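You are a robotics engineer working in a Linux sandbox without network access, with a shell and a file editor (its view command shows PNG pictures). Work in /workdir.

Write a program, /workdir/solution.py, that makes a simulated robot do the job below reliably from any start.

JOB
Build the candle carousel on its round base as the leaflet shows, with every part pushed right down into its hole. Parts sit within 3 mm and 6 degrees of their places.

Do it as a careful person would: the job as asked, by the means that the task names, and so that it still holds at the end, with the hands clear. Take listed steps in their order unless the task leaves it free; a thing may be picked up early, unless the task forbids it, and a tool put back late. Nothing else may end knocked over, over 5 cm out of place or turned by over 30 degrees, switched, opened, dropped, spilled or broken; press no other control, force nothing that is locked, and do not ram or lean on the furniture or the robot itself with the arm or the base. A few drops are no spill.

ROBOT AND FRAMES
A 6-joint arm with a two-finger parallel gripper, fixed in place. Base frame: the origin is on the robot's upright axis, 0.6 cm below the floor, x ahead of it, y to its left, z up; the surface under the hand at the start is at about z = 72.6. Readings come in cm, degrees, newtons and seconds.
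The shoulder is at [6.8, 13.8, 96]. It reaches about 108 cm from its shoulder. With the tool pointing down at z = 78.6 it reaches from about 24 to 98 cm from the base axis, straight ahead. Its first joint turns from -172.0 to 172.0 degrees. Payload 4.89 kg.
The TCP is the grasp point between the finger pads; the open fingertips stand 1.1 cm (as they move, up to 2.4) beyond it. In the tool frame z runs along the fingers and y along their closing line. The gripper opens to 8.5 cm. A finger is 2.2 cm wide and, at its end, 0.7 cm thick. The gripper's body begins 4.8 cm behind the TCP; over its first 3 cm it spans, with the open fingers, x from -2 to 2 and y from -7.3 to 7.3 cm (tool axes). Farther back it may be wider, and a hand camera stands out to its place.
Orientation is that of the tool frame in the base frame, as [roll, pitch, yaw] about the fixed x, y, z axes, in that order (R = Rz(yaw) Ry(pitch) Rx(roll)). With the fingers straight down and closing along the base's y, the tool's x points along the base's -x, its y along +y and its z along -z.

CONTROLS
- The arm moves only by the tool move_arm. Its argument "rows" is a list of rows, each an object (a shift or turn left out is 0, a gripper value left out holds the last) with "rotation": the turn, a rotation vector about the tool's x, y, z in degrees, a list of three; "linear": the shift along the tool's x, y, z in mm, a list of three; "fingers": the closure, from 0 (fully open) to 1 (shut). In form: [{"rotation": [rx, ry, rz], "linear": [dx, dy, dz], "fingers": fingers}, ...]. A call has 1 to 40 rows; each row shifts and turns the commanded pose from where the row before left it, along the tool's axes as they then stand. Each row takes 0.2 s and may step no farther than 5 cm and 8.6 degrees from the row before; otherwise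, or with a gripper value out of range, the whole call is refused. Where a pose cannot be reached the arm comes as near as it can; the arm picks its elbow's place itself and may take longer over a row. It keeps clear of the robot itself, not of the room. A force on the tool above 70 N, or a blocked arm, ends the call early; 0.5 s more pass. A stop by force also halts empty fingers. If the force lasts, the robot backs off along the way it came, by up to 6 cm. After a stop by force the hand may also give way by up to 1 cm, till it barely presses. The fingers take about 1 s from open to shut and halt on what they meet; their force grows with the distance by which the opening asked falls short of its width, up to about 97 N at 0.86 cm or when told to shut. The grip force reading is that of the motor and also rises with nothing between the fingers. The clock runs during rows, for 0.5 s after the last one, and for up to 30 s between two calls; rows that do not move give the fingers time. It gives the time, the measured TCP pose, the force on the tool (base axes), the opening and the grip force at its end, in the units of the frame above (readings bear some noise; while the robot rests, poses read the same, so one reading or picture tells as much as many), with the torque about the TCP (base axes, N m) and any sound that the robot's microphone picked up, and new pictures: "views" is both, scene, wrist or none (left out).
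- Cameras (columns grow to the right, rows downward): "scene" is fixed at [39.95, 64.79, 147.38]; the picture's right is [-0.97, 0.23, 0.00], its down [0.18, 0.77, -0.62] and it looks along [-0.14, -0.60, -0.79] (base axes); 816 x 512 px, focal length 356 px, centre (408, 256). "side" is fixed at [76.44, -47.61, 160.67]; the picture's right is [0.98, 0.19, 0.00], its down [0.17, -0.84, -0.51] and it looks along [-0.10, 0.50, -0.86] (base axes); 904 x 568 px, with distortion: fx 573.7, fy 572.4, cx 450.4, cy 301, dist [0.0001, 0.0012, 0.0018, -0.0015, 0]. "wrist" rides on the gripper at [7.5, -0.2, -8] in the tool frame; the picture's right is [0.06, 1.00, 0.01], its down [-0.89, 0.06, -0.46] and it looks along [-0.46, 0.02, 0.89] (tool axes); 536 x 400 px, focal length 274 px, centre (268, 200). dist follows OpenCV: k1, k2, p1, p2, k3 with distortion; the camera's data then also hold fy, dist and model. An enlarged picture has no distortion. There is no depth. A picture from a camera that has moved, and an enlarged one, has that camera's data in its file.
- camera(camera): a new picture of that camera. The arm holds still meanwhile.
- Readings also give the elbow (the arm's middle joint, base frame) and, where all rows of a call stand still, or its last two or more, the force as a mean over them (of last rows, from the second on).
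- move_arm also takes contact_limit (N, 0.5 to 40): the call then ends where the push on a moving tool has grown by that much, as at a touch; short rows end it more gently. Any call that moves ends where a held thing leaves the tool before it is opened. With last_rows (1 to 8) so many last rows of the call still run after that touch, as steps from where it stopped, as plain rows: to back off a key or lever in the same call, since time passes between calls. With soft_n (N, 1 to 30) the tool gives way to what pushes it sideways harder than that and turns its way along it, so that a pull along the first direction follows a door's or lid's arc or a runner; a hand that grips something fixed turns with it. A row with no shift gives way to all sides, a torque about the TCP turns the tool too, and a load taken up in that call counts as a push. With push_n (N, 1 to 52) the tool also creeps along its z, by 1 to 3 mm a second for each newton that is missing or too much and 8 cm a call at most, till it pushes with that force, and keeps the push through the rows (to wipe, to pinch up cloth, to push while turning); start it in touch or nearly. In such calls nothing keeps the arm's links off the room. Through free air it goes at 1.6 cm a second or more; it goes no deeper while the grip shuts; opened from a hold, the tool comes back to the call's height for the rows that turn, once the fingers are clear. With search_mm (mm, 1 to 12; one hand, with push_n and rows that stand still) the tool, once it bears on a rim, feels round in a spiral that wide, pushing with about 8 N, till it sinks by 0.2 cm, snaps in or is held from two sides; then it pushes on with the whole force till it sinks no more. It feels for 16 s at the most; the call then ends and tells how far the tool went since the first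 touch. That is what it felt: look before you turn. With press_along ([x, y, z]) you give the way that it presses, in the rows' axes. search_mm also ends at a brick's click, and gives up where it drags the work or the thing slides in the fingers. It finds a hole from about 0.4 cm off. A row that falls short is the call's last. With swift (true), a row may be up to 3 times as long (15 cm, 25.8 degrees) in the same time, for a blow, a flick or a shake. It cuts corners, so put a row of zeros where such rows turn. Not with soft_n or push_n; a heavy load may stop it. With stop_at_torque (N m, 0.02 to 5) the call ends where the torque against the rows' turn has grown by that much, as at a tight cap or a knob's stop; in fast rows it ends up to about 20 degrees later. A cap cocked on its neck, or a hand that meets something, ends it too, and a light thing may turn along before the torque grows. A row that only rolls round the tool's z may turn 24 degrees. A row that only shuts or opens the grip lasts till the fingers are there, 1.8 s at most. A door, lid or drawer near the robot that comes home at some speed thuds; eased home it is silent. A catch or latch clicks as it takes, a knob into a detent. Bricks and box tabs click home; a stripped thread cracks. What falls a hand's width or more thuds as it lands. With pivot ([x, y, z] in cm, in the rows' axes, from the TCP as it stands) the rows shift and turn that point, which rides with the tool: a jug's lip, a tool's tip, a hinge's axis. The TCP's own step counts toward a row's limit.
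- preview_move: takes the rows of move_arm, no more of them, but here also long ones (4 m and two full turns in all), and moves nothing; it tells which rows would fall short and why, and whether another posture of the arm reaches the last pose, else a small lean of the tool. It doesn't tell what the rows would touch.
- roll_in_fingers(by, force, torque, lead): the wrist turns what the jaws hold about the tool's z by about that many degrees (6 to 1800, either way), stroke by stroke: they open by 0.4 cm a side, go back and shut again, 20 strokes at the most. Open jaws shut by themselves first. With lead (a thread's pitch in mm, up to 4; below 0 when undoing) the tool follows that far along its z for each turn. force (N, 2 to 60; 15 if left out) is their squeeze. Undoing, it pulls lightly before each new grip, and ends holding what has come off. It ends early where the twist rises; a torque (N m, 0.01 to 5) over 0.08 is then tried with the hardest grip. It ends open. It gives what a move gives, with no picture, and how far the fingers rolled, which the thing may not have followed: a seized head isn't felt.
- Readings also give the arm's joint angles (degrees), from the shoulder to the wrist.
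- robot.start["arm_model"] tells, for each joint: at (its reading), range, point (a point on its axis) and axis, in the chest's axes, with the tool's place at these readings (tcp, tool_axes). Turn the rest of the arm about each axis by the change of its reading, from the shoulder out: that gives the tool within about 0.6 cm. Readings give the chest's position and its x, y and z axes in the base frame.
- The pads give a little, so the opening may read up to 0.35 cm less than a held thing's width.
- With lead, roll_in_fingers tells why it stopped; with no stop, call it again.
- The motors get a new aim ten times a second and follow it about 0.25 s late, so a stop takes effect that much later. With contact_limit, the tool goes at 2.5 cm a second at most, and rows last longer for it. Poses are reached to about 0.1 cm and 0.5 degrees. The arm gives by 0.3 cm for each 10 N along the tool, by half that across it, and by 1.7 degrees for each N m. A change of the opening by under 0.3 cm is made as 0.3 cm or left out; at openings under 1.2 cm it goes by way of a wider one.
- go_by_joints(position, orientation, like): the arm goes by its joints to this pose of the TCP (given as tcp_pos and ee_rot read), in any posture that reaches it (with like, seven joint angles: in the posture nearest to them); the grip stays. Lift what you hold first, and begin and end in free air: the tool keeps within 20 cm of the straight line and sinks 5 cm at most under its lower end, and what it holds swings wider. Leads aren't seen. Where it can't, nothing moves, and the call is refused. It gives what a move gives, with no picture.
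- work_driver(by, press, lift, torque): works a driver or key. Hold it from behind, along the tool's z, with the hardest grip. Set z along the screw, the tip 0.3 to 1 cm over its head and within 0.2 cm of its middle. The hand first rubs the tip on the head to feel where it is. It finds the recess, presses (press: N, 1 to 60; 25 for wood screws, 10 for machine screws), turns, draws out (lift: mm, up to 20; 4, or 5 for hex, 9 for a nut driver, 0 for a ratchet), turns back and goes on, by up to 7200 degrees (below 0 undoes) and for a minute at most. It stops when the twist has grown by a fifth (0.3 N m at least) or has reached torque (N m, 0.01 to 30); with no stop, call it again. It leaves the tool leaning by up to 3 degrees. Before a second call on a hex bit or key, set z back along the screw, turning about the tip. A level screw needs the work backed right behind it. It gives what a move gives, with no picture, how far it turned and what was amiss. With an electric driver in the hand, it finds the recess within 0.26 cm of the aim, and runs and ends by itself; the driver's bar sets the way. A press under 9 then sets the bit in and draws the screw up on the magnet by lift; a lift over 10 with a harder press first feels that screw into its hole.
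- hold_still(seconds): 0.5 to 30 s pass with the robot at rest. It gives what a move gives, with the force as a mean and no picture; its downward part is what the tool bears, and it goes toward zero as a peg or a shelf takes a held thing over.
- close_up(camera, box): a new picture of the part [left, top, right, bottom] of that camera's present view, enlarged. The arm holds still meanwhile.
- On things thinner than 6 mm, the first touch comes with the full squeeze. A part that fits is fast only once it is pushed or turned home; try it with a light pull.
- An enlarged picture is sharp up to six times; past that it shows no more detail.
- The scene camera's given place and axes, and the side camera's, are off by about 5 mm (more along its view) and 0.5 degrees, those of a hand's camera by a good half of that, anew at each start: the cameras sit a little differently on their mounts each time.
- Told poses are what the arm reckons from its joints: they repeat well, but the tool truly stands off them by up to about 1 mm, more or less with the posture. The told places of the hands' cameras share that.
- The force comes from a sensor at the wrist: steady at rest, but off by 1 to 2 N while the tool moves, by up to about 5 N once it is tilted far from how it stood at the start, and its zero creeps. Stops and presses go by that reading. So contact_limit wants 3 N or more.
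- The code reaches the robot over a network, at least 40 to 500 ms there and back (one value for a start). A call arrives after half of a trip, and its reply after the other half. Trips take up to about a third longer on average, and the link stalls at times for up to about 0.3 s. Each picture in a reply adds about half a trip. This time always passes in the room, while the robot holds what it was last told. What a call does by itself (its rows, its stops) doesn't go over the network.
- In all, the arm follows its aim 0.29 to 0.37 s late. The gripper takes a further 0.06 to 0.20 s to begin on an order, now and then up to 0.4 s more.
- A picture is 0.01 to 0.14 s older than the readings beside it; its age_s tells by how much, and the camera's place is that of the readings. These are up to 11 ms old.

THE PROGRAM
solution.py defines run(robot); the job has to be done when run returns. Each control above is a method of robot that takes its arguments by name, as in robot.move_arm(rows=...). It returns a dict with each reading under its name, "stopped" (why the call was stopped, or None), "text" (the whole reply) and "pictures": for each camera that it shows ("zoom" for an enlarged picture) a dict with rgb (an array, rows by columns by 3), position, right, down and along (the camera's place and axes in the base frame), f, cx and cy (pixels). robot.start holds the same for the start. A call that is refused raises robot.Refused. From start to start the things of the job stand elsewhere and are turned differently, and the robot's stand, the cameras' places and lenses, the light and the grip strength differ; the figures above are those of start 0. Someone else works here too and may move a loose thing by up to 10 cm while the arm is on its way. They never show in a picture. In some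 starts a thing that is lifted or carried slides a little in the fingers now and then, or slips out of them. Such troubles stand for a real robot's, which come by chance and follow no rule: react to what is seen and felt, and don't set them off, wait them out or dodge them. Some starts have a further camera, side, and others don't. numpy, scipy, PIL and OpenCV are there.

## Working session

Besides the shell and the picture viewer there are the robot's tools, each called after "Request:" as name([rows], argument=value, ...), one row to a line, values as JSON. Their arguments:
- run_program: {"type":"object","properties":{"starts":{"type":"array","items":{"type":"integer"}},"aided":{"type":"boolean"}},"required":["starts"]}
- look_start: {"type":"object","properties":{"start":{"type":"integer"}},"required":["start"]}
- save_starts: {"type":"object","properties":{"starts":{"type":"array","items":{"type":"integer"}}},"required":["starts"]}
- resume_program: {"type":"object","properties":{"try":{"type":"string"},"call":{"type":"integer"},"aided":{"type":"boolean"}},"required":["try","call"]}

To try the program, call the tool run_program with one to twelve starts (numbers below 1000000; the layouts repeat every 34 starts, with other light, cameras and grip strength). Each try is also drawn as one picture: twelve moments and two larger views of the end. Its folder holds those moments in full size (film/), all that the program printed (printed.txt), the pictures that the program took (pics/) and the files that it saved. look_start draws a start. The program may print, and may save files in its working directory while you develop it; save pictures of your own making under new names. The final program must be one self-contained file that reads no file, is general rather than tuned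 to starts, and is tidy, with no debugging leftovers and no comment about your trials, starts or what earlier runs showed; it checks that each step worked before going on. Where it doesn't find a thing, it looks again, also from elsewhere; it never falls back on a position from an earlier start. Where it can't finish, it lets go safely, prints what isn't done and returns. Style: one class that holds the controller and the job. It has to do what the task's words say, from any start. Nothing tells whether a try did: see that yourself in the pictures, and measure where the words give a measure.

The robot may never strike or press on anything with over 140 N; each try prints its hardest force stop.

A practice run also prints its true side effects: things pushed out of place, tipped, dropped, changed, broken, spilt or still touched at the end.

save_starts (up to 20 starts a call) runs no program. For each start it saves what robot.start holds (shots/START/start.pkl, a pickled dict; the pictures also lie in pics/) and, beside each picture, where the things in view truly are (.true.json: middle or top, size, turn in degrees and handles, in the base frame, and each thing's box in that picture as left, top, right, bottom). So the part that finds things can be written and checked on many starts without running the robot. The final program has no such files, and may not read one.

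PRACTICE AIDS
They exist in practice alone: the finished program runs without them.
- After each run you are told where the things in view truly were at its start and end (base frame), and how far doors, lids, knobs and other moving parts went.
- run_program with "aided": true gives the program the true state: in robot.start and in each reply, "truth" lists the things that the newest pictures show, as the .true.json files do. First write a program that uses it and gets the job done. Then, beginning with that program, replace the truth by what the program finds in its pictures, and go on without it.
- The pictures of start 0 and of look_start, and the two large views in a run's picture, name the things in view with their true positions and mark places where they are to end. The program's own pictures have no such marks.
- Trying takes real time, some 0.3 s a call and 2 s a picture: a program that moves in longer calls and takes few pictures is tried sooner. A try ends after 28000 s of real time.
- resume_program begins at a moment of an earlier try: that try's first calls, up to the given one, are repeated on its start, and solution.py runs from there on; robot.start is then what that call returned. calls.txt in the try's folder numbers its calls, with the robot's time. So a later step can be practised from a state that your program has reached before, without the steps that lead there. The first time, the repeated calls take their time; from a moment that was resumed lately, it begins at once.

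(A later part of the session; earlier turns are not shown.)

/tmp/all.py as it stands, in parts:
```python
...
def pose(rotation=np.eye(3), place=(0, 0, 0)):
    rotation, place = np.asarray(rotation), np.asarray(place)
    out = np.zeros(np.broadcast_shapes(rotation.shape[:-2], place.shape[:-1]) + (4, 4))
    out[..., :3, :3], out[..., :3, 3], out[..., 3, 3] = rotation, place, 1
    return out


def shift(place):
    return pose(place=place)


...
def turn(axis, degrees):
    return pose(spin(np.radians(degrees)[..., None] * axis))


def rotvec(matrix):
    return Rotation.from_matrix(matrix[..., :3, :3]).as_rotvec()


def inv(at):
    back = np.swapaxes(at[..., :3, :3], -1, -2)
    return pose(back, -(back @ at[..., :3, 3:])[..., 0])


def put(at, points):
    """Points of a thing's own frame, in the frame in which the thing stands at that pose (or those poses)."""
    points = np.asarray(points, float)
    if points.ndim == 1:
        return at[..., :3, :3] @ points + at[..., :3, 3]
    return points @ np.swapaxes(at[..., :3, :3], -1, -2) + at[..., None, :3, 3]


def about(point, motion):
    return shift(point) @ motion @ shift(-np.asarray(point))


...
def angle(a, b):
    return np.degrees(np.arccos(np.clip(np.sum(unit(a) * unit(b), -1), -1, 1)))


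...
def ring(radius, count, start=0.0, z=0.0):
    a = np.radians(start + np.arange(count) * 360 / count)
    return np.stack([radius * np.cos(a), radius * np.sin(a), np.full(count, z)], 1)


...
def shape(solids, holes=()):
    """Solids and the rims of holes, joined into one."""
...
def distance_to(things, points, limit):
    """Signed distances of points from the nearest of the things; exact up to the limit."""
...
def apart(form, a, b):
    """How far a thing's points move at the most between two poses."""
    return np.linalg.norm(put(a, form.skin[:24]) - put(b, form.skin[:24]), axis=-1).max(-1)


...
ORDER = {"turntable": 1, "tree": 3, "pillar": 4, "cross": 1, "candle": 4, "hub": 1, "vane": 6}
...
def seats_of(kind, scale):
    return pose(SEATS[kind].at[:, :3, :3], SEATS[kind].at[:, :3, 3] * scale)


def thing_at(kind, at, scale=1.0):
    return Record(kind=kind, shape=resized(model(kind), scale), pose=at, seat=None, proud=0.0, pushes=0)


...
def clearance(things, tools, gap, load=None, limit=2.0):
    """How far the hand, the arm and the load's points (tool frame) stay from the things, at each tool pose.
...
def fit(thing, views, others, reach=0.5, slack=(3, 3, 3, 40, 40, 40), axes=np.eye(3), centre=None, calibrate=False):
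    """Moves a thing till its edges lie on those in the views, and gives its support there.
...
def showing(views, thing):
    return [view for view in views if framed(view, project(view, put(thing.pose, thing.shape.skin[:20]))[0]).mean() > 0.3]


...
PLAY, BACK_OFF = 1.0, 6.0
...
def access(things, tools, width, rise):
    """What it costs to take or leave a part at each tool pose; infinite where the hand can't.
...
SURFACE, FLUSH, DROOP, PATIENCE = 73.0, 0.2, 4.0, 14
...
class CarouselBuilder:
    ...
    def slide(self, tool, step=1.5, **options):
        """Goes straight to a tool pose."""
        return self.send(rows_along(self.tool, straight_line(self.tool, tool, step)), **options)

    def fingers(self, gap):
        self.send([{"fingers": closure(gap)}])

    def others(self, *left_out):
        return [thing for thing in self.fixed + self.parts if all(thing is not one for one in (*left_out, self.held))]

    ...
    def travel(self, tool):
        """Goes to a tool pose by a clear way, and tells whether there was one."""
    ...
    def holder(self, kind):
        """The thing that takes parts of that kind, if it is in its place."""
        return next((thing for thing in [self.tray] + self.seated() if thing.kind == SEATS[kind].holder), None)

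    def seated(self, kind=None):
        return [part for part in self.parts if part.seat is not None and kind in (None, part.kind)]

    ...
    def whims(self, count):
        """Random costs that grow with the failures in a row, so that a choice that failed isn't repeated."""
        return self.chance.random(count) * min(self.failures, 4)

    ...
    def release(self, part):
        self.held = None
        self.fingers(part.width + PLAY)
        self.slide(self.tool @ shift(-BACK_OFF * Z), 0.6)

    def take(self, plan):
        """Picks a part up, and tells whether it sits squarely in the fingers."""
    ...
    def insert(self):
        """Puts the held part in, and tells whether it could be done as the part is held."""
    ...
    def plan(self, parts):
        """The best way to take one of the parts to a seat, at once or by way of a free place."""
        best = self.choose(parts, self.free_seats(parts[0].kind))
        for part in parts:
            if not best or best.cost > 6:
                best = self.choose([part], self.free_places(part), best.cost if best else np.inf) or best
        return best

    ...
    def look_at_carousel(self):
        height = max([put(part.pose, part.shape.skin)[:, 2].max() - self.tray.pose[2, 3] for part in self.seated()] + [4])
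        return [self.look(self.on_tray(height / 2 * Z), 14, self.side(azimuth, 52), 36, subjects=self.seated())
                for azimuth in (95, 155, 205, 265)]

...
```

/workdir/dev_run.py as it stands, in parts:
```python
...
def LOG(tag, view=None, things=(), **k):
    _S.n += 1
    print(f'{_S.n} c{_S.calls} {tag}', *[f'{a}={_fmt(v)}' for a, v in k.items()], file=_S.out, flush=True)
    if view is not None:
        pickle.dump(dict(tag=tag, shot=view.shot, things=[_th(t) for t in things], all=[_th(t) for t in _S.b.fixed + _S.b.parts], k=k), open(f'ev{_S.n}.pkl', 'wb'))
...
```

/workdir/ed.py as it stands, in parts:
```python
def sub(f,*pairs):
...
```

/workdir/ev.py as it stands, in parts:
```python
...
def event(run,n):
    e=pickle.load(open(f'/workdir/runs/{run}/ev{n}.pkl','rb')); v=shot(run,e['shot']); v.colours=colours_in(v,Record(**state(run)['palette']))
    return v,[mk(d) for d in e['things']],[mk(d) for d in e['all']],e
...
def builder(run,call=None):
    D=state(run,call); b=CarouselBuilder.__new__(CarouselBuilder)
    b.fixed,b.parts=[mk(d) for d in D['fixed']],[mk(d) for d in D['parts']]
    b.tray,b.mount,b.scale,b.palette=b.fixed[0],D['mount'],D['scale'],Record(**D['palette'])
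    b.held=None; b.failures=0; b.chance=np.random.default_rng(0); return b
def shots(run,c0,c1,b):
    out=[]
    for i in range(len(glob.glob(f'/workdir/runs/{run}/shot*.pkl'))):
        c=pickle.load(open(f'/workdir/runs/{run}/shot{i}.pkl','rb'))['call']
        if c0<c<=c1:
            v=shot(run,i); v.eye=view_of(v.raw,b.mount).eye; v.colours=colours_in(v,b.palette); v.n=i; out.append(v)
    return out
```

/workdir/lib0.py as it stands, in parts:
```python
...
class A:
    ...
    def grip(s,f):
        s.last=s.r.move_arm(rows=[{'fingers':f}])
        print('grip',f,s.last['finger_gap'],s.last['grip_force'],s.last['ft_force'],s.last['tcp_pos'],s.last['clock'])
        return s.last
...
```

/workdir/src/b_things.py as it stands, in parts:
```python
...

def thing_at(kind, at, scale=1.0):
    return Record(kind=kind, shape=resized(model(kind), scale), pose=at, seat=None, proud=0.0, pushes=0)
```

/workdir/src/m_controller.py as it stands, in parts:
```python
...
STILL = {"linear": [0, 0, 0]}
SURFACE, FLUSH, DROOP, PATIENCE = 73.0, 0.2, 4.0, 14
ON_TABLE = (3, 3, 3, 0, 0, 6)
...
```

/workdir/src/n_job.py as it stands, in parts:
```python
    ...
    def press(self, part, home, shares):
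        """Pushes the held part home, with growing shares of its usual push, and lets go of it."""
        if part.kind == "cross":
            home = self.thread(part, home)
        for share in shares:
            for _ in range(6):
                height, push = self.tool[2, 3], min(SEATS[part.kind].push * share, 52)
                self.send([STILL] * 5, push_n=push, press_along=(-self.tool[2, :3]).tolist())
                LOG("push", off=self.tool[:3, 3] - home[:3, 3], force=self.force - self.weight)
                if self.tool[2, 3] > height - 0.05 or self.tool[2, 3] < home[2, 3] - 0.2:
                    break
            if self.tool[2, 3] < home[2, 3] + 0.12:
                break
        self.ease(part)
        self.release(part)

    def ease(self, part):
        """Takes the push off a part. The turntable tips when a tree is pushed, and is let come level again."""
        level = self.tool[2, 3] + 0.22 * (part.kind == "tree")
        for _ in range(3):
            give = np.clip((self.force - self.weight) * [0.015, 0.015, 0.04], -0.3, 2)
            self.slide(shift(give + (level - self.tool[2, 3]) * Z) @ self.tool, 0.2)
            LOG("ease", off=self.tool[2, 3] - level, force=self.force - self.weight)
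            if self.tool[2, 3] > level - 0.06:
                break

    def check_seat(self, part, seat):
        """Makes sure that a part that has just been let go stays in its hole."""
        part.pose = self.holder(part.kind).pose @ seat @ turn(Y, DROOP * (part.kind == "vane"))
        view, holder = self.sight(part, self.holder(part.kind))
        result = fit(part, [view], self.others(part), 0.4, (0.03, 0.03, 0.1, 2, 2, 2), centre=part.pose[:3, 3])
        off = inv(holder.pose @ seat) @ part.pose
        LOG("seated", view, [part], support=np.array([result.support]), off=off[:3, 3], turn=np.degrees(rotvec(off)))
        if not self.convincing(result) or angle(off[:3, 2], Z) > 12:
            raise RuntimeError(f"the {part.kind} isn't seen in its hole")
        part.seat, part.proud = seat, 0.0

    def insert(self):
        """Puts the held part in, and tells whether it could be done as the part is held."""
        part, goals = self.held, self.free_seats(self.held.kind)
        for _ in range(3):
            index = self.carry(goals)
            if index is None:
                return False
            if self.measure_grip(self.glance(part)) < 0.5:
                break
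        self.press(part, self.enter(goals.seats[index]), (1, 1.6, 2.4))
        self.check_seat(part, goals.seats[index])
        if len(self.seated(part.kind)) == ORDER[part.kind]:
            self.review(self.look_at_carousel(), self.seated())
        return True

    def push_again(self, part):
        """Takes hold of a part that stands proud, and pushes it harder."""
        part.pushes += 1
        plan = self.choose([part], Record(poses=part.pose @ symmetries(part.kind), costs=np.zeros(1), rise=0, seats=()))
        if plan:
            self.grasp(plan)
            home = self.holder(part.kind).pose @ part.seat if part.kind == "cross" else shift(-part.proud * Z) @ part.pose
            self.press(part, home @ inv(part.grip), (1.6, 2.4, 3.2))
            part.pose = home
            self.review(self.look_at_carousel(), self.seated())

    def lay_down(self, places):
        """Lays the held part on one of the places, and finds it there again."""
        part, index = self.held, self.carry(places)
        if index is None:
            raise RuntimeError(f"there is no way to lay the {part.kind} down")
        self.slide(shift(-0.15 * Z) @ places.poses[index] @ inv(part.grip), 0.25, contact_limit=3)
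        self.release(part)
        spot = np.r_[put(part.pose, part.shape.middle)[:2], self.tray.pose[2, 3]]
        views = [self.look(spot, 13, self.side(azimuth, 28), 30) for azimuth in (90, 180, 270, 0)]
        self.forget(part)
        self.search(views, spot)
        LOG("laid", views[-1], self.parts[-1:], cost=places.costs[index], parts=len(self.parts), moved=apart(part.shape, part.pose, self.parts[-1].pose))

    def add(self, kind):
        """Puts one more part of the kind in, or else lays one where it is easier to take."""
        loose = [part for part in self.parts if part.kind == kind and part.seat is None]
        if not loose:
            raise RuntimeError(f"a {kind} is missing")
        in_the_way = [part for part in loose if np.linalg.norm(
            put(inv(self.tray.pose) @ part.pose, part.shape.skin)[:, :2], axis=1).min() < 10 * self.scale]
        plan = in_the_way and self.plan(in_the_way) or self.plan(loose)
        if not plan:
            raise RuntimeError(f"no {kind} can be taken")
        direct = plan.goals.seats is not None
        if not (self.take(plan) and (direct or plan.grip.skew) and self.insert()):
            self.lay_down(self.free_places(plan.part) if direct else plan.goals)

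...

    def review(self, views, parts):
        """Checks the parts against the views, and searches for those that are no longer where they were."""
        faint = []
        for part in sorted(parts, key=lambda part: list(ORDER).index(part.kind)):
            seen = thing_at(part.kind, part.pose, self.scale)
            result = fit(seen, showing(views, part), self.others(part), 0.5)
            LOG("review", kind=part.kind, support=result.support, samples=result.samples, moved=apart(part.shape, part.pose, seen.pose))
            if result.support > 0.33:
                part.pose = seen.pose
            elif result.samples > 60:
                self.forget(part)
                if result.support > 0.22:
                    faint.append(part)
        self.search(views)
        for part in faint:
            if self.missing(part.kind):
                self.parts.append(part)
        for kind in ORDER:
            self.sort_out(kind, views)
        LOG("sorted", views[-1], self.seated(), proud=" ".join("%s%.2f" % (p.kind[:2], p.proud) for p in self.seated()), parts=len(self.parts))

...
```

View /workdir/v/a.png

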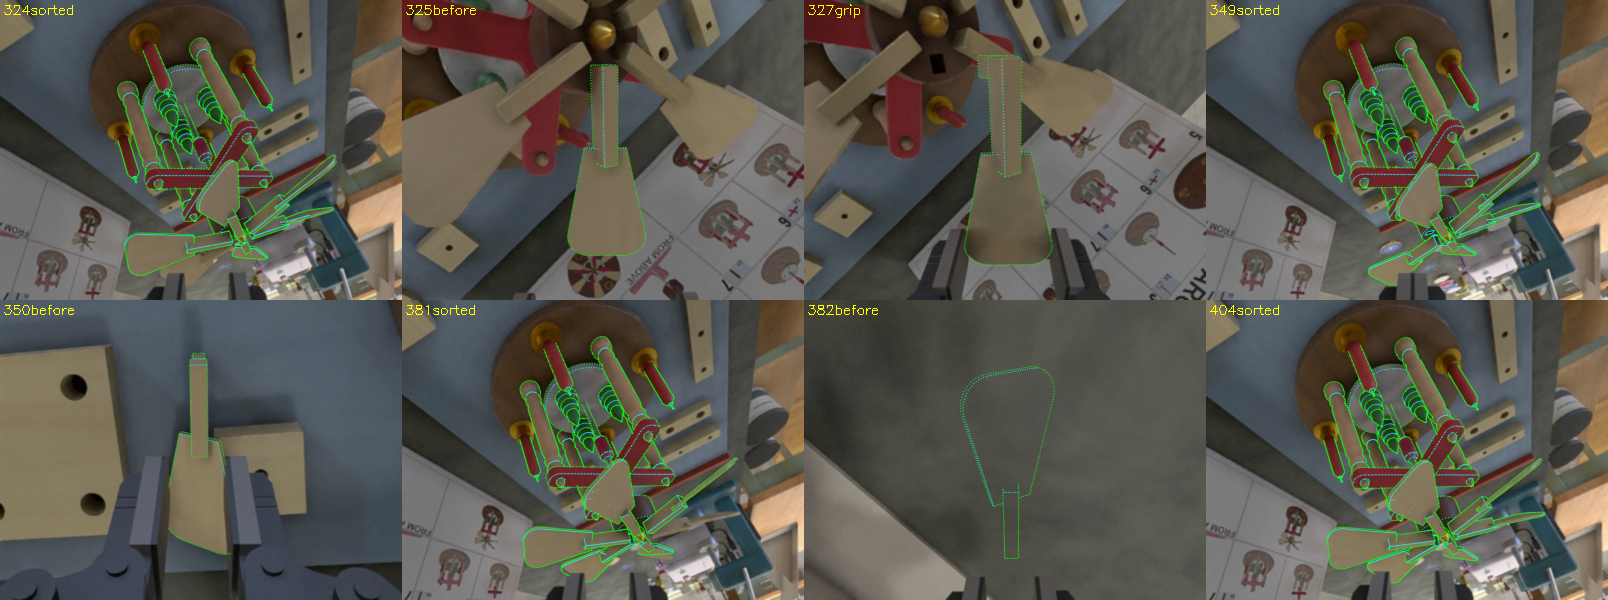

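```bash
cd /workdir && cat src/d_vision.py src/e_finding.py; cat ed.py; sed -n '/^def shape/,$p' src/a_geometry.py
```

```text
# ---------------------------------------------------------------- pictures

def view_of(picture, mount=np.eye(4), tool=None, gap=None):
    """A picture with its camera; the mount corrects the told place of the hand camera."""
    u, _, v = np.linalg.svd(np.stack([picture[axis] for axis in ("right", "down", "along")], 1))
    image = cv2.GaussianBlur(np.asarray(picture["rgb"], np.float32), (0, 0), 0.8)
    grain = np.median(np.linalg.norm(image[::4, 2:] - image[::4, :-2], axis=2))
    return Record(image=image, grain=grain, eye=pose(u @ v, picture["position"]) @ mount, f=picture["f"],
                  centre=np.array([picture["cx"], picture["cy"]]) - 0.5, size=np.array(image.shape[1::-1]),
                  tool=tool, gap=gap, colours=None)


def project(view, points):
    """Pixels and depths."""
    own = (points - view.eye[:3, 3]) @ view.eye[:3, :3]
    return own[..., :2] / np.maximum(own[..., 2:], 0.01) * view.f + view.centre, own[..., 2]


def framed(view, pixels, border=3):
    return np.all((pixels >= border) & (pixels < view.size - 1 - border), -1)


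def pick(image, pixels):
    """The image's values at those pixels."""
    flat = np.clip(pixels.reshape(-1, 2), -9, 9999).astype(np.float32)
    grid = np.resize(flat, (-(-len(flat) // 1024), 1024, 2))
    values = cv2.remap(image, grid, None, cv2.INTER_LINEAR, borderMode=cv2.BORDER_REPLICATE)
    return values.reshape(-1, *image.shape[2:])[:len(flat)].reshape(pixels.shape[:-1] + image.shape[2:])


def past_fingers(view, points):
    """Which of the points the hand leaves in view."""
    if view.tool is None:
        return np.ones(len(points), bool)
    balls = finger_balls(round(view.gap, 1))
    centres, ways = put(view.tool, balls[:, :3]) - view.eye[:3, 3], points - view.eye[:3, 3]
    along = unit(ways) @ centres.T
    missed = (centres ** 2).sum(1) - along ** 2 > balls[:, 3] ** 2
    return np.all(missed | (along > np.linalg.norm(ways, axis=1)[:, None]) | (along < 0), 1)


def visible_edges(view, thing, others, most=260):
    """The indices of a thing's edge samples that show in the view, and which of them lie on an outline."""
    form = thing.shape
    ways = unit(put(inv(thing.pose), view.eye[:3, 3]) - form.points)
    first, second = (np.einsum("ij,ij->i", ways, normals) for normals in (form.first, form.second))
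    outline = (first * second < 0) & ((form.sort == RIDGE) | (form.sort == ROUND))
    crease = (np.minimum(first, second) > 0.12) & (form.sort <= RIDGE)
    across = np.sqrt(np.maximum(1 - np.einsum("ij,ij->i", ways, form.along) ** 2, 0))
    chosen = np.flatnonzero((outline | crease | (form.sort == RIM) & (first > 0.12)) & (across > 0.2))
    chosen = chosen[framed(view, project(view, put(thing.pose, form.points[chosen]))[0])]
    if len(chosen):
        run = np.cumsum((form.length * across)[chosen])
        chosen = chosen[np.unique(np.searchsorted(run, np.arange(0, run[-1], max(run[-1] / most, 0.08))))]
        chosen = chosen[past_fingers(view, put(thing.pose, form.points[chosen]))]
        outward = unit(form.first[chosen] + form.second[chosen] * (form.sort[chosen, None] != RIM))
        chosen = chosen[in_sight([thing, *others], put(thing.pose, form.points[chosen] + 0.05 * outward),
                                 view.eye[:3, 3])]
    return chosen, outline[chosen]


def edge_matches(view, thing, chosen, outline, reach):
    """For each edge sample, the picture's edges across it: where they lie and how likely they are its own."""
    form = thing.shape
    pixels, depth = project(view, put(thing.pose, form.points[chosen]))
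    along, outward = (project(view, put(thing.pose, form.points[chosen] + 0.01 * step[chosen]))[0] - pixels
                      for step in (form.along, form.first + form.second))
    along = unit(along)
    normal = along[:, ::-1] * [1, -1]
    normal *= np.where(np.sum(normal * outward, 1) < 0, -1, 1)[:, None]
    zoom = view.f / np.median(depth)
    half = int(np.clip(reach * zoom, 3, 45)) + 2
    steps = np.arange(-half, half + 1.0)
    lines = pixels[:, None] + normal[:, None] * steps[:, None]
    strips = pick(view.image, lines + along[:, None] * np.array([-1.5, 0, 1.5])[:, None, None, None])
    profile = strips.mean(0)
    slope = np.linalg.norm(profile[:, 2:] - profile[:, :-2], axis=2)
    askew = np.linalg.norm(strips[2] - strips[0], axis=2)[:, 2:-2] / 1.5
    before, here, after = slope[:, :-2], slope[:, 1:-1], slope[:, 2:]
    faint = (2.5 * view.grain) ** 2 + (0.02 * profile[:, 2:-2].mean(2) + 0.3) ** 2
    weight = ((here >= before) & (here > after)) * here ** 2 / (here ** 2 + 2 * askew ** 2 + faint)
    offset = steps[2:-2] + np.clip(0.5 * (before - after) / np.minimum(before - 2 * here + after, -1e-9), -1, 1)
    if view.colours is not None:
        for colour in set(form.colour[chosen][outline]) & set(view.colours):
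            rows = outline & (form.colour[chosen] == colour)
            own = pick(view.colours[colour], lines[rows]) / 255
            weight[rows] *= 0.35 + 0.45 * own[:, :-4] + 0.2 * own[:, :-4] * (1 - own[:, 4:])
    return Record(view=view, points=form.points[chosen], normal=normal, zoom=zoom, weight=weight, outline=outline,
                  found=offset + np.sum(pixels * normal, 1)[:, None])


def fit(thing, views, others, reach=0.5, slack=(3, 3, 3, 40, 40, 40), axes=np.eye(3), centre=None, calibrate=False):
    """Moves a thing till its edges lie on those in the views, and gives its support there.

    The slack says how far it may be off, along and about the given axes (cm, degrees). With calibrate, its size and
    the camera's mount are fitted too, and the result tells their changes.
    """
    start, centre = thing.pose, put(thing.pose, thing.shape.middle) if centre is None else centre
    spread = np.r_[slack[:3], np.radians(slack[3:]), np.array([0.03, 0.4, 0.4, 0.4, 0.01, 0.01, 0.01]) * calibrate]
    state = np.zeros(13)
    moved = lambda: shift(axes @ state[:3]) @ about(centre, pose(spin(axes @ state[3:6]))) @ start
    mount = lambda: pose(spin(state[10:]), state[7:10])
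    trial, sighted = Record(shape=thing.shape, pose=start), None
    for reach in [*np.geomspace(reach, 0.1, max(int(np.log2(reach / 0.1) + 1.5), 1)), 0.1]:
        trial = Record(shape=resized(thing.shape, 1 + state[6]) if calibrate else thing.shape, pose=moved())
        looks = [Record(**{**vars(view), "eye": view.eye @ mount()}) for view in views]
        if sighted is None or apart(trial.shape, trial.pose, sighted) > 0.25:
            samples, sighted = [visible_edges(look, trial, others) for look in looks], trial.pose
        matches = [(view, edge_matches(look, trial, *sample, reach))
                   for view, look, sample in zip(views, looks, samples) if len(sample[0]) > 5]
        for blur in reach * np.array([0.5, 0.45, 0.4, 0.35, 0.3, 0.25]):
            normal, pull, supports = np.eye(13), -state / np.maximum(spread, 1e-9), []
            at, seat = moved(), mount()
            for view, m in matches:
                eye = view.eye @ seat
                points = put(at, m.points * (1 + state[6]) * thing.shape.scale / trial.shape.scale)
                own = (points - eye[:3, 3]) @ eye[:3, :3]
                flat = own[:, :2] / own[:, 2:]
                misses = m.found - np.sum((flat * view.f + view.centre) * m.normal, 1)[:, None]
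                width = max(blur * m.zoom, 0.8)
                votes = m.weight * np.exp(-0.5 * (misses / width) ** 2)
                total = votes.sum(1) + 1e-9
                trust = total / (total + 0.25) * np.where(m.outline, 1, 0.6) / (6 * width ** 2)
                seen = np.c_[m.normal, -np.sum(m.normal * flat, 1)] * view.f / own[:, 2:]
                world = seen @ eye[:3, :3].T
                slopes = np.c_[world @ axes, np.cross(points - centre - axes @ state[:3], world) @ axes,
                               np.sum(world * (points - at[:3, 3]), 1), -seen, np.cross(seen, own)] * spread
                normal += slopes.T @ (slopes * trust[:, None])
                pull += slopes.T @ (trust * (votes * misses).sum(1) / total)
                near = m.weight * np.exp(-0.5 * (misses / max(0.05 * m.zoom, 1.0)) ** 2)
                supports.append(np.c_[near.max(1), np.where(m.outline, 1, 0.4)])
            state += np.linalg.solve(normal, pull) * spread
    thing.pose = moved()
    supports = np.vstack(supports + [[0, 8]])
    return Record(support=np.average(supports[:, 0], weights=supports[:, 1]), samples=len(supports) - 1,
                  growth=1 + state[6], mount=mount())


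# ---------------------------------------------------------------- finding things

def finger_mask(view):
    """Where the hand hides the view."""
    mask = np.zeros(view.size[::-1], np.uint8)
    if view.tool is not None:
        balls = finger_balls(round(view.gap, 1))
        pixels, depth = project(view, put(view.tool, balls[:, :3]))
        for pixel, radius in zip(pixels.astype(int), (1.5 * balls[:, 3] + 0.1) * view.f / depth):
            cv2.circle(mask, pixel.tolist(), int(radius), 1, -1)
        mask[max(int(project(view, put(view.tool, -3.5 * Z))[0][1]), 0):] = 1
    return mask


def match_tray(views, height):
    """The tray's rough pose from the pattern of its cool and warm colours, and how well that fits."""
    grid = np.stack(np.meshgrid(np.arange(-20, 151), np.arange(-100, 101), [height], indexing="ij"), -1)[:, :, 0]
    total, count = np.zeros((2, *grid.shape[:2]), np.float32)
    for view in views:
        pixels, depth = project(view, grid)
        smooth = np.log(cv2.GaussianBlur(view.image, (0, 0), 1.5) + 8)
        seen = (framed(view, pixels) & (depth > 5) & (pick(finger_mask(view), pixels) == 0)).astype(np.float32)
        cool = pick(smooth[..., 2] - smooth[..., 0], pixels) * seen
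        cool -= cv2.GaussianBlur(cool, (0, 0), 7) / (cv2.GaussianBlur(seen, (0, 0), 7) + 1e-6)
        total += np.clip(cool, -0.2, 0.2) * seen
        count += seen
    plan = total / np.maximum(count, 1)
    cells = np.stack(np.meshgrid(np.arange(-46, 47), np.arange(-46, 47), [0.0], indexing="ij"), -1)[:, :, 0]
    fixtures, best = [thing_at("tray", np.eye(4), 0.96)], (-1, None)
    for yaw in range(0, 360, 3):
        own = put(turn(Z, -yaw), cells)
        outside = distance_to(fixtures, own - 0.4 * Z, 5.0)
        blue = (outside < 0) & (distance_to(fixtures, own + 0.5 * Z, 1.0) > 0)
        pattern = blue - cv2.GaussianBlur(blue.astype(np.float32), (0, 0), 7)
        pattern = (np.clip(pattern, -0.3, 0.3) * (outside < 4)).astype(np.float32)
        scores = cv2.matchTemplate(plan, pattern, cv2.TM_CCORR) / np.abs(pattern).sum() / 0.2
        i, j = np.unravel_index(scores.argmax(), scores.shape)
        if scores[i, j] > best[0]:
            best = scores[i, j], shift(grid[i + 46, j + 46]) @ turn(Z, yaw)
    return best


def palette_of(views, tray):
    """How the bare table, the racks and the base look in this light (logarithms of red, green and blue)."""
    line = np.linspace(-1, 1, 25)[:, None]
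    spots = {"table": np.vstack([line * 30 * Y + [19, 0, TABLE], line * 15 * X + [0, 40, TABLE]]),
             "wood": line * 15 * X + [-2, 22.75, 2.2], "brown": ring(5, 24, 0, BASE_TOP)}
    palette = {}
    for name, points in spots.items():
        pixels = [project(view, put(tray.pose, points * tray.shape.scale))[0] for view in views]
        palette[name] = np.median(np.log(np.vstack([pick(view.image, own)[framed(view, own)]
                                                    for view, own in zip(views, pixels)]) + 4), 0)
    return Record(**palette)


def colours_in(view, palette):
    """For each colour of the parts, how surely each pixel shows it (0 to 255)."""
    def over(value, level, soft):
        return np.clip(0.5 + (value - level) / (2 * soft), 0, 1)

    r, g, b = np.moveaxis(np.log(view.image + 4) - palette.table, 2, 0)
    wood, brown, light = palette.wood - palette.table, palette.brown - palette.table, (r + g + b) / 3
    red = over(r - g, 0.52, 0.12)
    warm = over(r - b + light / 4, (wood[0] - wood[2] + wood.mean() / 4) / 2, 0.08) * (1 - red)
    plain = over(r - b, -0.27, 0.06) * (1 - over(r - b, 0.17, 0.08))
    maps = {"red": red, "green": over(g - r, 0.2, 0.08) * over(g - b, -0.05, 0.08),
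            "wood": np.maximum(warm * over(light, brown.mean() - 0.1, 0.25), 0.85 * plain * over(light, 0.5, 0.12)),
            "brown": over(r - g, (brown[0] - brown[1]) * 0.45, 0.05) * (1 - red) * (1 - over(light, wood.mean() - 0.15, 0.2)),
            "white": plain * over(light, 0.35, 0.15), "pale": warm * over(light, brown.mean() + 0.3, 0.12)}
    return {COLOURS.index(name): (255 * value).astype(np.uint8) for name, value in maps.items()}


def covered(view, things):
    """Where the things' solids show in the view: a mask for each colour."""
    masks = {}
    for thing in things:
        for s in thing.shape.solids:
            if s.colour not in ("dark", "blue"):
                pixels, depth = project(view, put(thing.pose, s.skin * thing.shape.scale))
                if (depth > 3).sum() > 2:
                    hull = cv2.convexHull(pixels[depth > 3].round().astype(np.int32))
                    mask = masks.setdefault("print" if thing.kind == "leaflet" else s.colour, np.zeros(view.size[::-1], np.uint8))
                    cv2.fillConvexPoly(mask, hull, 1)
                    cv2.polylines(mask, [hull], True, 1, int(0.3 * view.f / max(np.median(depth), 10)) + 3)
    return masks


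def evidence_for(colours, views, known, tray):
    """A function that tells, from -1 to 1, whether points show a colour that the known things don't account for."""
    alike = {"wood": ("wood", "brass", "red", "white"), "brown": ("wood", "brown", "brass", "red"),
             "white": ("white", "wood"), "red": ("red", "brass"), "green": ("green",)}
    maps = []
    for view in views:
        masks, free = covered(view, known), 1 - finger_mask(view)
        pixels, depth = project(view, put(tray.pose, TABLE_TOP))
        table = cv2.fillConvexPoly(0 * free, cv2.convexHull(pixels[depth > 2].astype(np.int32)), 1) if any(depth > 2) else 0 * free
        own = {}
        for name in colours:
            value = view.colours[COLOURS.index(name)]
            if name == "wood":
                value = np.where(masks.get("brown", 0), view.colours[COLOURS.index("pale")], value)
            value = value / np.float32(127.5) - 1
            for other, mask in masks.items():
                value = np.where(mask, 0 if other in ("print", *alike[name]) else np.maximum(value, value / 2), value)
            own[name] = (value if name in ("red", "green") else np.where(table, value, np.minimum(value, 0))) * free
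        maps.append(own)

    def evidence(name, points):
        flat = points.reshape(-1, 3).astype(np.float32)
        total, count = np.zeros((2, len(flat)), np.float32)
        for view, own in zip(views, maps):
            x, y, z = view.eye[:3, :3].T.astype(np.float32) @ (flat - view.eye[:3, 3].astype(np.float32)).T
            z = np.maximum(z, 0.01) / float(view.f)
            u, v = x / z + float(view.centre[0] + 0.5), y / z + float(view.centre[1] + 0.5)
            inside = np.flatnonzero((u >= 0) & (u < view.size[0]) & (v >= 0) & (v < view.size[1]))
            value = own[name][v[inside].astype(int), u[inside].astype(int)]
            total[inside] += value
            count[inside] += np.maximum(np.abs(value), 0.25)
        return (total / (count + min(len(views) / 8, 1.0))).reshape(points.shape[:-1])
    return evidence


@lru_cache(None)
def probes(kind):
    """Points of a part with their colours and weights: a few deep inside, and pairs on both sides of its surface."""
    solids = model(kind).solids[:2 if kind in ("turntable", "cross", "vane") else 1]
    sizes = np.array([np.linalg.norm(s.high - s.low) for s in solids])
    core, shell = [], []
    for s, share in zip(solids, sizes / sizes.sum()):
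        points = s.skin[:round(50 * share)]
        edges = s.edges[np.linalg.norm(s.edges[:, :3] - points[:, None], axis=2).argmin(1)]
        inward = s.skin.mean(0) - points
        outward = unit(unit(edges[:, 6:9] + edges[:, 9:12]) - 0.5 * unit(inward))
        core.append((s.colour, (points + 0.3 * inward)[:round(10 * share)], share))
        shell += [(s.colour, points - 0.2 * outward, share), (s.colour, points + 0.6 * outward, -0.4 * share)]
    return core, shell


@lru_cache(None)
def turns_of(kind, upright):
    """The ways in which a part may be turned."""
    if kind == "vane":
        pitches, rolls = ([4], [0]) if upright else (range(-36, 37, 12), range(0, 360, 20))
        yaw, pitch, roll = np.array(list(product(range(0, 360, 10), pitches, rolls))).T
        return turn(Z, yaw) @ turn(Y, pitch) @ turn(X, roll)
    heights = np.linspace(1, -1, 400)[:1 if upright else 100 if kind == "cross" else 400]
    leans = turn(Z, np.arange(len(heights)) * 137.5) @ turn(Y, np.degrees(np.arccos(heights)))
    return (leans[:, None] @ turn(Z, np.arange(0, 90 if kind == "cross" else 1, 9))).reshape(-1, 4, 4)


def colour_score(evidence, points, poses, scale):
    return sum(weight * evidence(name, put(poses, own * scale)).mean(-1) for name, own, weight in points)


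def climb(score, poses, centre, reach, degrees, axes=np.eye(3), free=np.ones(6)):
    """Improves each pose by random steps that grow shorter."""
    chance = np.random.default_rng(0)
    for share in np.geomspace(1, 0.15, 9):
        steps = chance.normal(size=(len(poses), 24, 6)) * share * free * np.repeat([reach, np.radians(degrees)], 3)
        steps[:, 0] = 0
        trials = (shift(steps[..., :3] @ axes.T) @ about(put(poses, centre)[:, None], pose(spin(steps[..., 3:] @ axes.T)))
                  @ poses[:, None])
        scores = score(trials)
        poses = trials[np.arange(len(poses)), scores.argmax(1)]
    order = np.argsort(-scores.max(1))
    return poses[order], scores.max(1)[order]


def distinct(kind, poses, count, least):
    """The first so many poses that differ from those before them."""
    form = model(kind)
    marks = put(poses, {"vane": form.skin[:6], "cross": [0 * Z, 8 * Z]}.get(kind, [0 * Z, 2 * form.middle[2] * Z]))
    left, chosen = np.arange(len(poses)), []
    while len(left) and len(chosen) < count:
        chosen.append(left[0])
        left = left[np.linalg.norm(marks[left] - marks[left[0]], axis=2).max(1) > least]
    return chosen


def match_holes(thing, views, others):
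    """Turns the turntable or the hub about its axis till its holes lie on the dark spots in the views."""
    holes = {"turntable": TREE_HOLES, "hub": SLOTS[:, :3, 3]}.get(thing.kind)
    if holes is None:
        return
    poses = thing.pose @ turn(Z, np.arange(-180, 180, 6) / len(holes))
    spots = put(poses, (holes[:, None] + ring(0.25, 4, 45)).reshape(-1, 3) * thing.shape.scale).reshape(-1, 3)
    dark = np.zeros(len(spots))
    for view in views:
        pixels = project(view, spots)[0]
        seen = framed(view, pixels) & past_fingers(view, spots)
        seen &= in_sight([thing, *others], spots + 0.1 * thing.pose[:3, 2], view.eye[:3, 3])
        if seen.mean() > 0.15:
            light = np.log(pick(view.image, pixels[seen]).mean(1) + 4)
            dark[seen] += np.clip(np.percentile(light, 70) - light, 0, 0.7)
    thing.pose = poses[ndimage.gaussian_filter1d(dark.reshape(len(poses), -1).sum(1), 1.5, mode="wrap").argmax()]


def showing(views, thing):
    return [view for view in views if framed(view, project(view, put(thing.pose, thing.shape.skin[:20]))[0]).mean() > 0.3]


def in_colour(part, view):
    """The share of a part's surface that shows its own colour in the view."""
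    values = [0.5]
    for name, own, weight in probes(part.kind)[1]:
        if weight > 0:
            points = put(part.pose, own * part.shape.scale)
            pixels = project(view, points)[0]
            values += list(pick(view.colours[COLOURS.index(name)], pixels)[framed(view, pixels) & past_fingers(view, points)] / 255)
    return np.mean(values)


def overlaps(part, things):
    core = put(part.pose, probes(part.kind)[0][0][1] * part.shape.scale)
    return bool(np.mean(distance_to(things, core, 1.0) < -0.03) > 0.45)


def find_parts(kind, count, upright, views, known, spots):
    """Up to so many parts of a kind about those spots, besides the known things, of which the tray is the first."""
    (core, shell), turns, tray, found = probes(kind), turns_of(kind, upright), known[0], []
    scale, free = tray.shape.scale, np.array([1, 1, 1, not upright, not upright, 1])
    anchor, evidence, misses = model(kind).solids[0].skin.mean(0) * scale, None, 0

    def score(poses):
        foot = put(inv(tray.pose) @ poses, model(kind).skin[:16] * scale)[..., 2].min(-1)
        return colour_score(evidence, shell, poses, scale) - np.interp(foot, [-4, TABLE, 0.2, 2, 9], [1, 0.06, 0, 0.1, 0.3])

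    while len(found) < count and misses < (2 if upright else 6):
        if evidence is None:
            evidence = evidence_for({name for name, *_ in core}, views, known + found, tray)
            values = evidence(core[0][0], spots)
            spots, values = spots[values > 0.1], values[values > 0.1]
        if len(spots) < 3:
            break
        seeds = np.argsort(-values)[:6000]
        if len(seeds) * len(turns) > 200000:
            crowd = (np.linalg.norm(spots[seeds[:1500], None] - spots[seeds[:1500]], axis=2) < 1.6) @ values[seeds[:1500]] ** 3
            away = np.linalg.norm(spots - spots[seeds[crowd.argmax()]], axis=1) * (not upright)
            seeds = np.argsort(away / model(kind).radius - values)[:200000 // len(turns)]
        poses = (shift(spots[seeds])[:, None] @ (turns @ shift(-anchor))).reshape(-1, 4, 4)
        poses = poses[np.argsort(-colour_score(evidence, core, poses, scale))[:3000]]
        poses = poses[np.argsort(-score(poses))]
        poses, scores = climb(score, poses[distinct(kind, poses, 20, 1.0 + upright)], anchor, 0.35, 7, free=free)
        trials = []
        for index in distinct(kind, poses, 6, 0.7):
            if scores[index] > max(scores[0] - 0.2, 0.05):
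                trials += [thing_at(kind, poses[index] @ flip, scale) for flip in twins(kind, scale)[:2 - upright]]
        for trial in trials:
            trial.support = fit(trial, showing(views, trial)[-10:], known + found, 0.7).support
            trial.merit = (trial.support + 0.4 * score(trial.pose) - 0.02 * (trial.pose[2, 2] < -0.9)
                           - overlaps(trial, known + found))
        part = max(trials, key=lambda trial: trial.merit, default=None)
        DBG and print(kind, upright, scores[0].round(2), put(inv(tray.pose) @ poses[0], anchor).round(1), np.round([t.support for t in trials], 2), part and np.round([score(part.pose), angle(part.pose[:3, 2], Z)], 2))
        if part and part.support > 0.35 and part.merit > 0.44 and (not upright or angle(part.pose[:3, 2], Z) < 6):
            found, evidence = found + [part], None
        else:
            others = np.linalg.norm(spots - put(poses[0], anchor), axis=1) > 3.5
            spots, values, misses = spots[others], values[others], misses + 1
    return found


def twins(kind, scale):
    """Turns after which a part looks nearly as before."""
    flips = {"vane": about(0.6 * scale * Z, turn(X, 180)), "pillar": about(8 * scale * Z, turn(X, 180)),
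             "candle": about(3.85 * scale * Z, turn(X, 180)), "hub": about(1.32 * scale * Z, turn(X, 180))}
    return [np.eye(4), flips[kind]] if kind in flips else [np.eye(4)]


def find_leaflet(views, tray):
    """The leaflet, from where its lower and side edges stand out against the dark table."""
    x, y, yaw = np.array(list(product(np.arange(16, 32, 0.8), range(-16, 17), np.arange(-14, 15, 2.0)))).T
    poses = tray.pose @ shift(np.c_[x, y, 0 * x + TABLE]) @ turn(Z, yaw)
    border = [(0, y, 0) for y in np.linspace(-19, 19, 9)] + [(0, y, z) for y in (-21, 21) for z in (2, 5, 8)]
    inward = np.array([Z] * 9 + [Y] * 3 + [-Y] * 3) * 0.9
    evidence = evidence_for({"white"}, views, [tray], tray)
    inner, outer = (evidence("white", put(poses @ LEAFLET_LEAN, border + step)) for step in (inward, -inward))
    leaflet = thing_at("leaflet", poses[(inner - outer).mean(1).argmax()])
    blank = [Record(**{**vars(view), "image": cv2.morphologyEx(view.image, cv2.MORPH_CLOSE, np.ones((11, 11))),
                       "grain": 4.0}) for view in views]
    fit(leaflet, blank, [], 1.5, (2, 2, 0, 0, 0, 4))
    return leaflet
def sub(f,*pairs):
    import glob
    f=glob.glob(f'/workdir/src/{f}*')[0] if len(f)<3 else f
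    s=open(f).read()
    for a,b in zip(pairs[::2],pairs[1::2]):
        if isinstance(a,tuple):
            i=s.index(a[0]); j=s.index(a[1],i) if a[1] else len(s); s=s[:i]+b+s[j:]
        else:
            assert s.count(a)==1,(s.count(a),a); s=s.replace(a,b)
    open(f,'w').write(s)
def shape(solids, holes=()):
    """Solids and the rims of holes, joined into one."""
    edges = np.vstack([np.c_[s.edges, np.full(len(s.edges), COLOURS.index(s.colour))] for s in solids]
                      + [np.c_[hole, np.zeros(len(hole))] for hole in holes])
    points = edges[:, :3]
    middle = (points.min(0) + points.max(0)) / 2
    return Record(solids=solids, scale=1.0, middle=middle, radius=np.linalg.norm(points - middle, axis=1).max() + 0.2,
                  skin=spread_out(points, 160), points=points, along=edges[:, 3:6], first=edges[:, 6:9],
                  second=edges[:, 9:12], sort=edges[:, 12].astype(int), length=edges[:, 13],
                  colour=edges[:, 14].astype(int))


def spread_out(points, count):
    """So many of the points, each as far as can be from those before it."""
    gaps, chosen = np.linalg.norm(points - points.mean(0), axis=1) + 1e3, []
    for _ in range(count):
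        chosen.append(points[gaps.argmax()])
        gaps = np.minimum(gaps, np.linalg.norm(points - chosen[-1], axis=1))
    return np.array(chosen)


def distance_to(things, points, limit):
    """Signed distances of points from the nearest of the things; exact up to the limit."""
    flat = points.reshape(-1, 3)
    limit = np.broadcast_to(limit, points.shape[:-1]).ravel()
    nearest = limit.astype(float)
    if not len(flat):
        return nearest.reshape(points.shape[:-1])
    low, high, most = flat.min(0), flat.max(0), limit.max()
    squares = np.einsum("ij,ij->i", flat, flat)
    for thing in things:
        form = thing.shape
        middle = put(thing.pose, form.middle)
        if np.linalg.norm(middle - np.clip(middle, low, high)) > form.radius + most:
            continue
        near = np.flatnonzero(squares - flat @ (2 * middle) + middle @ middle < (form.radius + limit) ** 2)
        own = (flat[near] - thing.pose[:3, 3]) @ thing.pose[:3, :3] / form.scale
        (x, y, z), margin = own.T.copy(), limit[near] / form.scale
        for s in form.solids:
            outside = np.maximum(s.low[2] - z, z - s.high[2])
            for column, axis in ((x, 0), (y, 1)):
                outside = np.maximum(outside, np.maximum(s.low[axis] - column, column - s.high[axis]))
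            close = np.flatnonzero(outside < margin)
            if len(close):
                nearest[near[close]] = np.minimum(nearest[near[close]], s.distance(own[close]) * form.scale)
    return nearest.reshape(points.shape[:-1])


def in_sight(things, points, eye):
    """Which of the points can be seen from the eye, past the things."""
    if not len(points):
        return np.zeros(0, bool)
    way, centre = unit(eye - points), points.mean(0)
    middles = np.array([put(thing.pose, thing.shape.middle) for thing in things]) - centre
    line = eye - centre
    beside = np.linalg.norm(middles - np.clip(middles @ line / (line @ line), 0, 1)[:, None] * line, axis=1)
    beside -= np.linalg.norm(points - centre, axis=1).max()
    things = [thing for thing, gap in zip(things, beside) if gap < thing.shape.radius]
    gone, seen = np.full(len(points), 0.15), np.ones(len(points), bool)
    going, length = np.arange(len(points)), np.linalg.norm(eye - points, axis=1)
    for step in range(22):
        free = distance_to(things, points[going] + way[going] * gone[going, None], 1.0 + step)
        seen[going[free < 0]] = False
        gone[going] += np.maximum(free, 0) + 0.12 + 0.03 * step
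        going = going[(free >= 0) & (gone[going] < length[going] - 1)]
        if not len(going):
            break
    return seen


def resized(form, factor):
    lengths = ("scale", "middle", "radius", "skin", "points", "length")
    return Record(**{**vars(form), **{name: getattr(form, name) * factor for name in lengths}})


def apart(form, a, b):
    """How far a thing's points move at the most between two poses."""
    return np.linalg.norm(put(a, form.skin[:24]) - put(b, form.skin[:24]), axis=-1).max(-1)
```

```bash
cd /workdir && cp -r src /tmp/src_029 && cat > t1.py <<'E'
from ev import *
run='029_start51'
for evn,c0,c1 in ((303,752,764),(360,866,878)):
    b=builder(run,764)
    v,th,al,e=event(run,evn); b.parts=al[3:]
    vs=shots(run,c0,c1,b)
    hub=[p for p in b.parts if p.kind=='hub'][0]
    print(len(vs))
    for p in b.parts:
        if p.kind!='vane': continue
        out=[]
        for tw in (0,-6,6,-12,12):
            s=thing_at('vane',about(hub.pose[:3,3],turn(Z,tw))@p.pose,b.scale)
            r=fit(s,showing(vs,s),b.others(p),0.5)
            out.append('%.2f/%4.1f'%(r.support,np.degrees(rotvec(s.pose@inv(p.pose)))[2]))
        print(*out, np.round((inv(hub.pose)@p.pose)[:3,3],2))
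E
OMP_NUM_THREADS=1 python3 t1.py
```

```text
4
0.34/ 2.8 0.20/-7.7 0.30/ 8.6 0.24/-15.1 0.29/ 8.3 [-0.74  1.21  2.55]
0.60/-1.8 0.62/-1.9 0.28/ 6.3 0.19/-11.6 0.23/ 9.0 [0.71 1.21 2.61]
0.40/-1.0 0.60/-2.2 0.25/ 6.2 0.39/-14.0 0.20/13.7 [-1.37 -0.01  2.6 ]
0.60/-2.8 0.60/-2.8 0.28/ 7.2 0.20/-17.3 0.21/13.9 [-0.67 -1.21  2.6 ]
0.69/-2.0 0.69/-2.0 0.28/ 5.8 0.33/-8.2 0.16/14.2 [ 1.42 -0.03  2.62]
0.64/ 0.3 0.40/-3.5 0.64/ 0.4 0.21/-17.1 0.19/13.9 [ 0.68 -1.24  2.39]
4
0.56/-1.1 0.40/-2.0 0.23/ 4.5 0.23/-11.8 0.14/11.2 [0.71 1.28 2.55]
0.33/ 2.4 0.60/-1.0 0.24/10.1 0.32/-14.6 0.16/13.7 [-0.75 -1.27  2.51]
0.65/-1.2 0.40/-4.6 0.34/ 5.0 0.33/-11.9 0.20/16.0 [1.47 0.01 2.53]
0.22/ 0.6 0.28/-5.7 0.24/ 9.7 0.33/-12.4 0.19/10.5 [ 0.73 -1.3   2.54]
0.44/-1.1 0.29/-6.6 0.30/ 6.5 0.29/-9.6 0.23/ 9.7 [-0.63  1.07  2.52]
0.41/-1.5 0.35/-3.7 0.50/-0.5 0.20/-11.4 0.33/13.3 [-1.49  0.02  2.54]
```

```bash
cd /workdir && cat > t1.py <<'E'
from ev import *
run='029_start51'
for evn,c0,c1 in ((303,752,764),(360,866,878)):
    b=builder(run,764)
    v,th,al,e=event(run,evn); b.parts=al[3:]
    vs=shots(run,c0,c1,b)
    hub=[p for p in b.parts if p.kind=='hub'][0]
    old=hub.pose
    r=fit(hub,vs,b.others(hub),0.5); print('hub',r.support,np.degrees(rotvec(hub.pose@inv(old))),angle(hub.pose[:3,2],Z),angle(old[:3,2],Z),[t['tilt'] for t in vs[0].truth if 'hub' in t['name']])
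    for p in b.parts:
        if p.kind!='vane': continue
        out=[]
        seats=hub.pose@seats_of('vane',b.scale); seat=seats[apart(p.shape,seats,p.pose).argmin()]
        for st,re in [(p.pose,0.5),(p.pose,1.0),(hub.pose@inv(old)@p.pose,0.5)]+[(seat@turn(Y,d),0.5) for d in (4,0,8)]+[(p.pose@turn(Y,d),0.5) for d in (-4,4)]:
            s=thing_at('vane',st,b.scale)
            r=fit(s,showing(vs,s),b.others(p),re)
            out.append('%.2f'%(r.support))
        print(*out)
E
OMP_NUM_THREADS=1 python3 t1.py
```

```text
hub 0.5123211215963908 [ 0.639 -3.738 -1.86 ] 2.635415458276117 1.1929686716219108 [3]
0.35 0.38 0.55 0.55 0.54 0.54 0.54 0.18
0.61 0.60 0.60 0.61 0.60 0.60 0.60 0.26
0.33 0.60 0.60 0.60 0.60 0.60 0.60 0.23
0.60 0.60 0.60 0.60 0.60 0.40 0.60 0.34
0.69 0.69 0.69 0.69 0.70 0.57 0.35 0.69
0.64 0.63 0.64 0.65 0.64 0.65 0.64 0.65
hub 0.4657197099775624 [-0.326  5.598 -0.57 ] 2.759964381612213 3.055302528861426 [3]
0.56 0.56 0.56 0.58 0.55 0.57 0.25 0.57
0.34 0.60 0.60 0.60 0.60 0.31 0.61 0.30
0.66 0.66 0.66 0.65 0.66 0.52 0.66 0.20
0.22 0.64 0.63 0.64 0.64 0.49 0.63 0.16
0.44 0.54 0.54 0.53 0.53 0.54 0.20 0.53
0.41 0.56 0.56 0.55 0.56 0.34 0.25 0.56
```

```bash
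cd /workdir && cat > e1.py <<'E'
from ed import sub
sub('n','''            seen = thing_at(part.kind, part.pose, self.scale)
            result = fit(seen, showing(views, part), self.others(part), 0.5)
            LOG("review"''','''            holder = part.seat is not None and self.holder(part.kind)
            trials = [thing_at(part.kind, at, self.scale) for at in (part.pose, at_rest(part, holder) if holder else part.pose)]
            fits = [(fit(trial, showing(views, part), self.others(part), reach), trial) for trial, reach in zip(trials, (0.9, 0.5))]
            result, seen = max(fits, key=lambda pair: pair[0].support)
            LOG("review"''',
'''        part.pose = self.holder(part.kind).pose @ seat @ turn(Y, DROOP * (part.kind == "vane"))
''','''        part.pose = at_rest(part.kind, self.holder(part.kind), seat)
''',
'at_rest(part, holder) if holder','at_rest(part.kind, holder, part.seat) if holder',
'''        if len(self.seated(part.kind)) == ORDER[part.kind]:
            self.review(self.look_at_carousel(), self.seated())
''','''        if len(self.seated(part.kind)) == ORDER[part.kind]:
            self.inspect()
''',
'''            part.pose = home
            self.review(self.look_at_carousel(), self.seated())
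''','''            part.pose = home
            self.inspect()
''',
'''    def review(self, views, parts):''','''    def inspect(self):
        """Checks what is built so far. If a part seems to have come out, a wider look round has to confirm it."""
        built = self.seated()
        self.review(self.look_at_carousel(), built)
        self.unsure = len(self.seated()) < len(built)

    def review(self, views, parts):''',
'''        self.release(part)
        spot = np.r_''','''        self.release(part)
        self.find_again(part)

    def drag(self, parts):
        """Draws a part that the fingers can't get round toward open space, under a light push of the shut fingertips."""
        part = parts[self.failures % len(parts)]
        things, middle, skin = self.others(part), put(part.pose, part.shape.middle), put(part.pose, part.shape.skin)
        heights = np.arange(part.shape.radius + 3, 0, -0.15)[:, None, None] * Z
        columns = shift(middle + heights) @ turn(Z, np.arange(0, 360, 15)) @ turn(Y, 180)
        touches = columns[(clearance([part], columns, 0) < 0.1).argmax(0), range(24)]
        ways, shares = ring(3.0, 16), np.array([0, 0.3, 0.6, 1])[:, None, None]
        room = distance_to(things, skin + 0.3 * Z + (shares * ways)[:, :, None], 3.0)
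        outward = np.maximum(-20 - put(inv(self.tray.pose), skin + ways[:, None])[..., 0].min(1), 0)
        squeeze = np.minimum(clearance(things, shift(shares * ways)[:, :, None] @ touches, 0).min(0) - 0.2, 0)
        costs = (access(things, touches, 0, 3.0) / 10 - 20 * squeeze
                 + (outward - room.mean((0, 2)) - 5 * room.min(2).mean(0) + self.whims(16) / 10)[:, None])
        way, touch = np.unravel_index(costs.argmin(), costs.shape)
        self.fingers(0.1)
        if not (np.isfinite(costs.min()) and self.travel(shift(3 * Z) @ touches[touch])):
            raise RuntimeError(f"no {part.kind} can be taken")
        self.slide(shift(-0.5 * Z) @ touches[touch], 0.25, contact_limit=3)
        LOG("drag", way=self.tray.pose[:3, :3].T @ ways[way], cost=costs.min(), off=self.tool[:3, 3] - touches[touch][:3, 3], force=self.force)
        self.slide(shift(ways[way]) @ self.tool, 0.2, push_n=5)
        LOG("drag", off=self.tool[:3, 3] - touches[touch][:3, 3], force=self.force)
        self.slide(shift(BACK_OFF * Z) @ self.tool, 0.6)
        self.find_again(part)

    def find_again(self, part):
        spot = np.r_''',
'cost=places.costs[index], parts','parts',
'''        if not plan:
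            raise RuntimeError(f"no {kind} can be taken")
        direct = plan.goals.seats is not None
        if not (self.take(plan) and (direct or plan.grip.skew) and self.insert()):
''','''        direct = plan and plan.goals.seats is not None
        if not plan:
            self.drag(loose)
        elif not (self.take(plan) and (direct or plan.grip.skew) and self.insert()):
''')
sub('b','''def thing_at(''','''def at_rest(kind, holder, seat):
    """The pose of a part in its seat. A vane droops a little."""
    return holder.pose @ seat @ turn(Y, 4.0 * (kind == "vane"))


def thing_at(''')
sub('m','SURFACE, FLUSH, DROOP, PATIENCE = 73.0, 0.2, 4.0, 14','SURFACE, FLUSH, PATIENCE = 73.0, 0.2, 14')
E
python3 e1.py && cat > t1.py <<'E'
from ev import *
b=builder('029_start146',781)
b.fingers=lambda g:None
def tr(t): print('travel',(inv(b.tray.pose)@t)); b.tool=t; return True
def sl(t,*a,**k): print('slide',(inv(b.tray.pose)@t)[:3,3],k); b.tool=t
b.travel=tr;b.slide=sl;b.find_again=lambda p:None;b.force=0
t=time.time();b.drag([p for p in b.parts if p.seat is None]);print(time.time()-t)
E
OMP_NUM_THREADS=1 python3 t1.py; sed -n '779,784p' runs/029_start146/calls.txt | cut -c1-150; cat mk.sh
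```

```text
travel [[-0.151 -0.989  0.    -7.706]
 [-0.989  0.151  0.    35.977]
 [-0.     0.    -1.     6.247]
 [ 0.     0.     0.     1.   ]]
slide [-7.706 35.977  2.747] {'contact_limit': 3}
slide [-8.037 38.959  2.747] {'push_n': 5}
slide [-8.037 38.959  8.747] {}
0.25323057174682617
779 1529.0 s move_arm
780 1532.2 s move_arm
781 1532.7 s close_up
782 1535.4 s preview_move
783 1539.2 s move_arm
784 1539.5 s close_up
#!/bin/bash
# mk.sh [state file]
cd /workdir; cat src/[a-y]_*.py dev_run.py > solution.py
if [ -n "$1" ]; then python3 -c "print('RESUME =',repr(open('$1','rb').read()))" >> solution.py; fi
```

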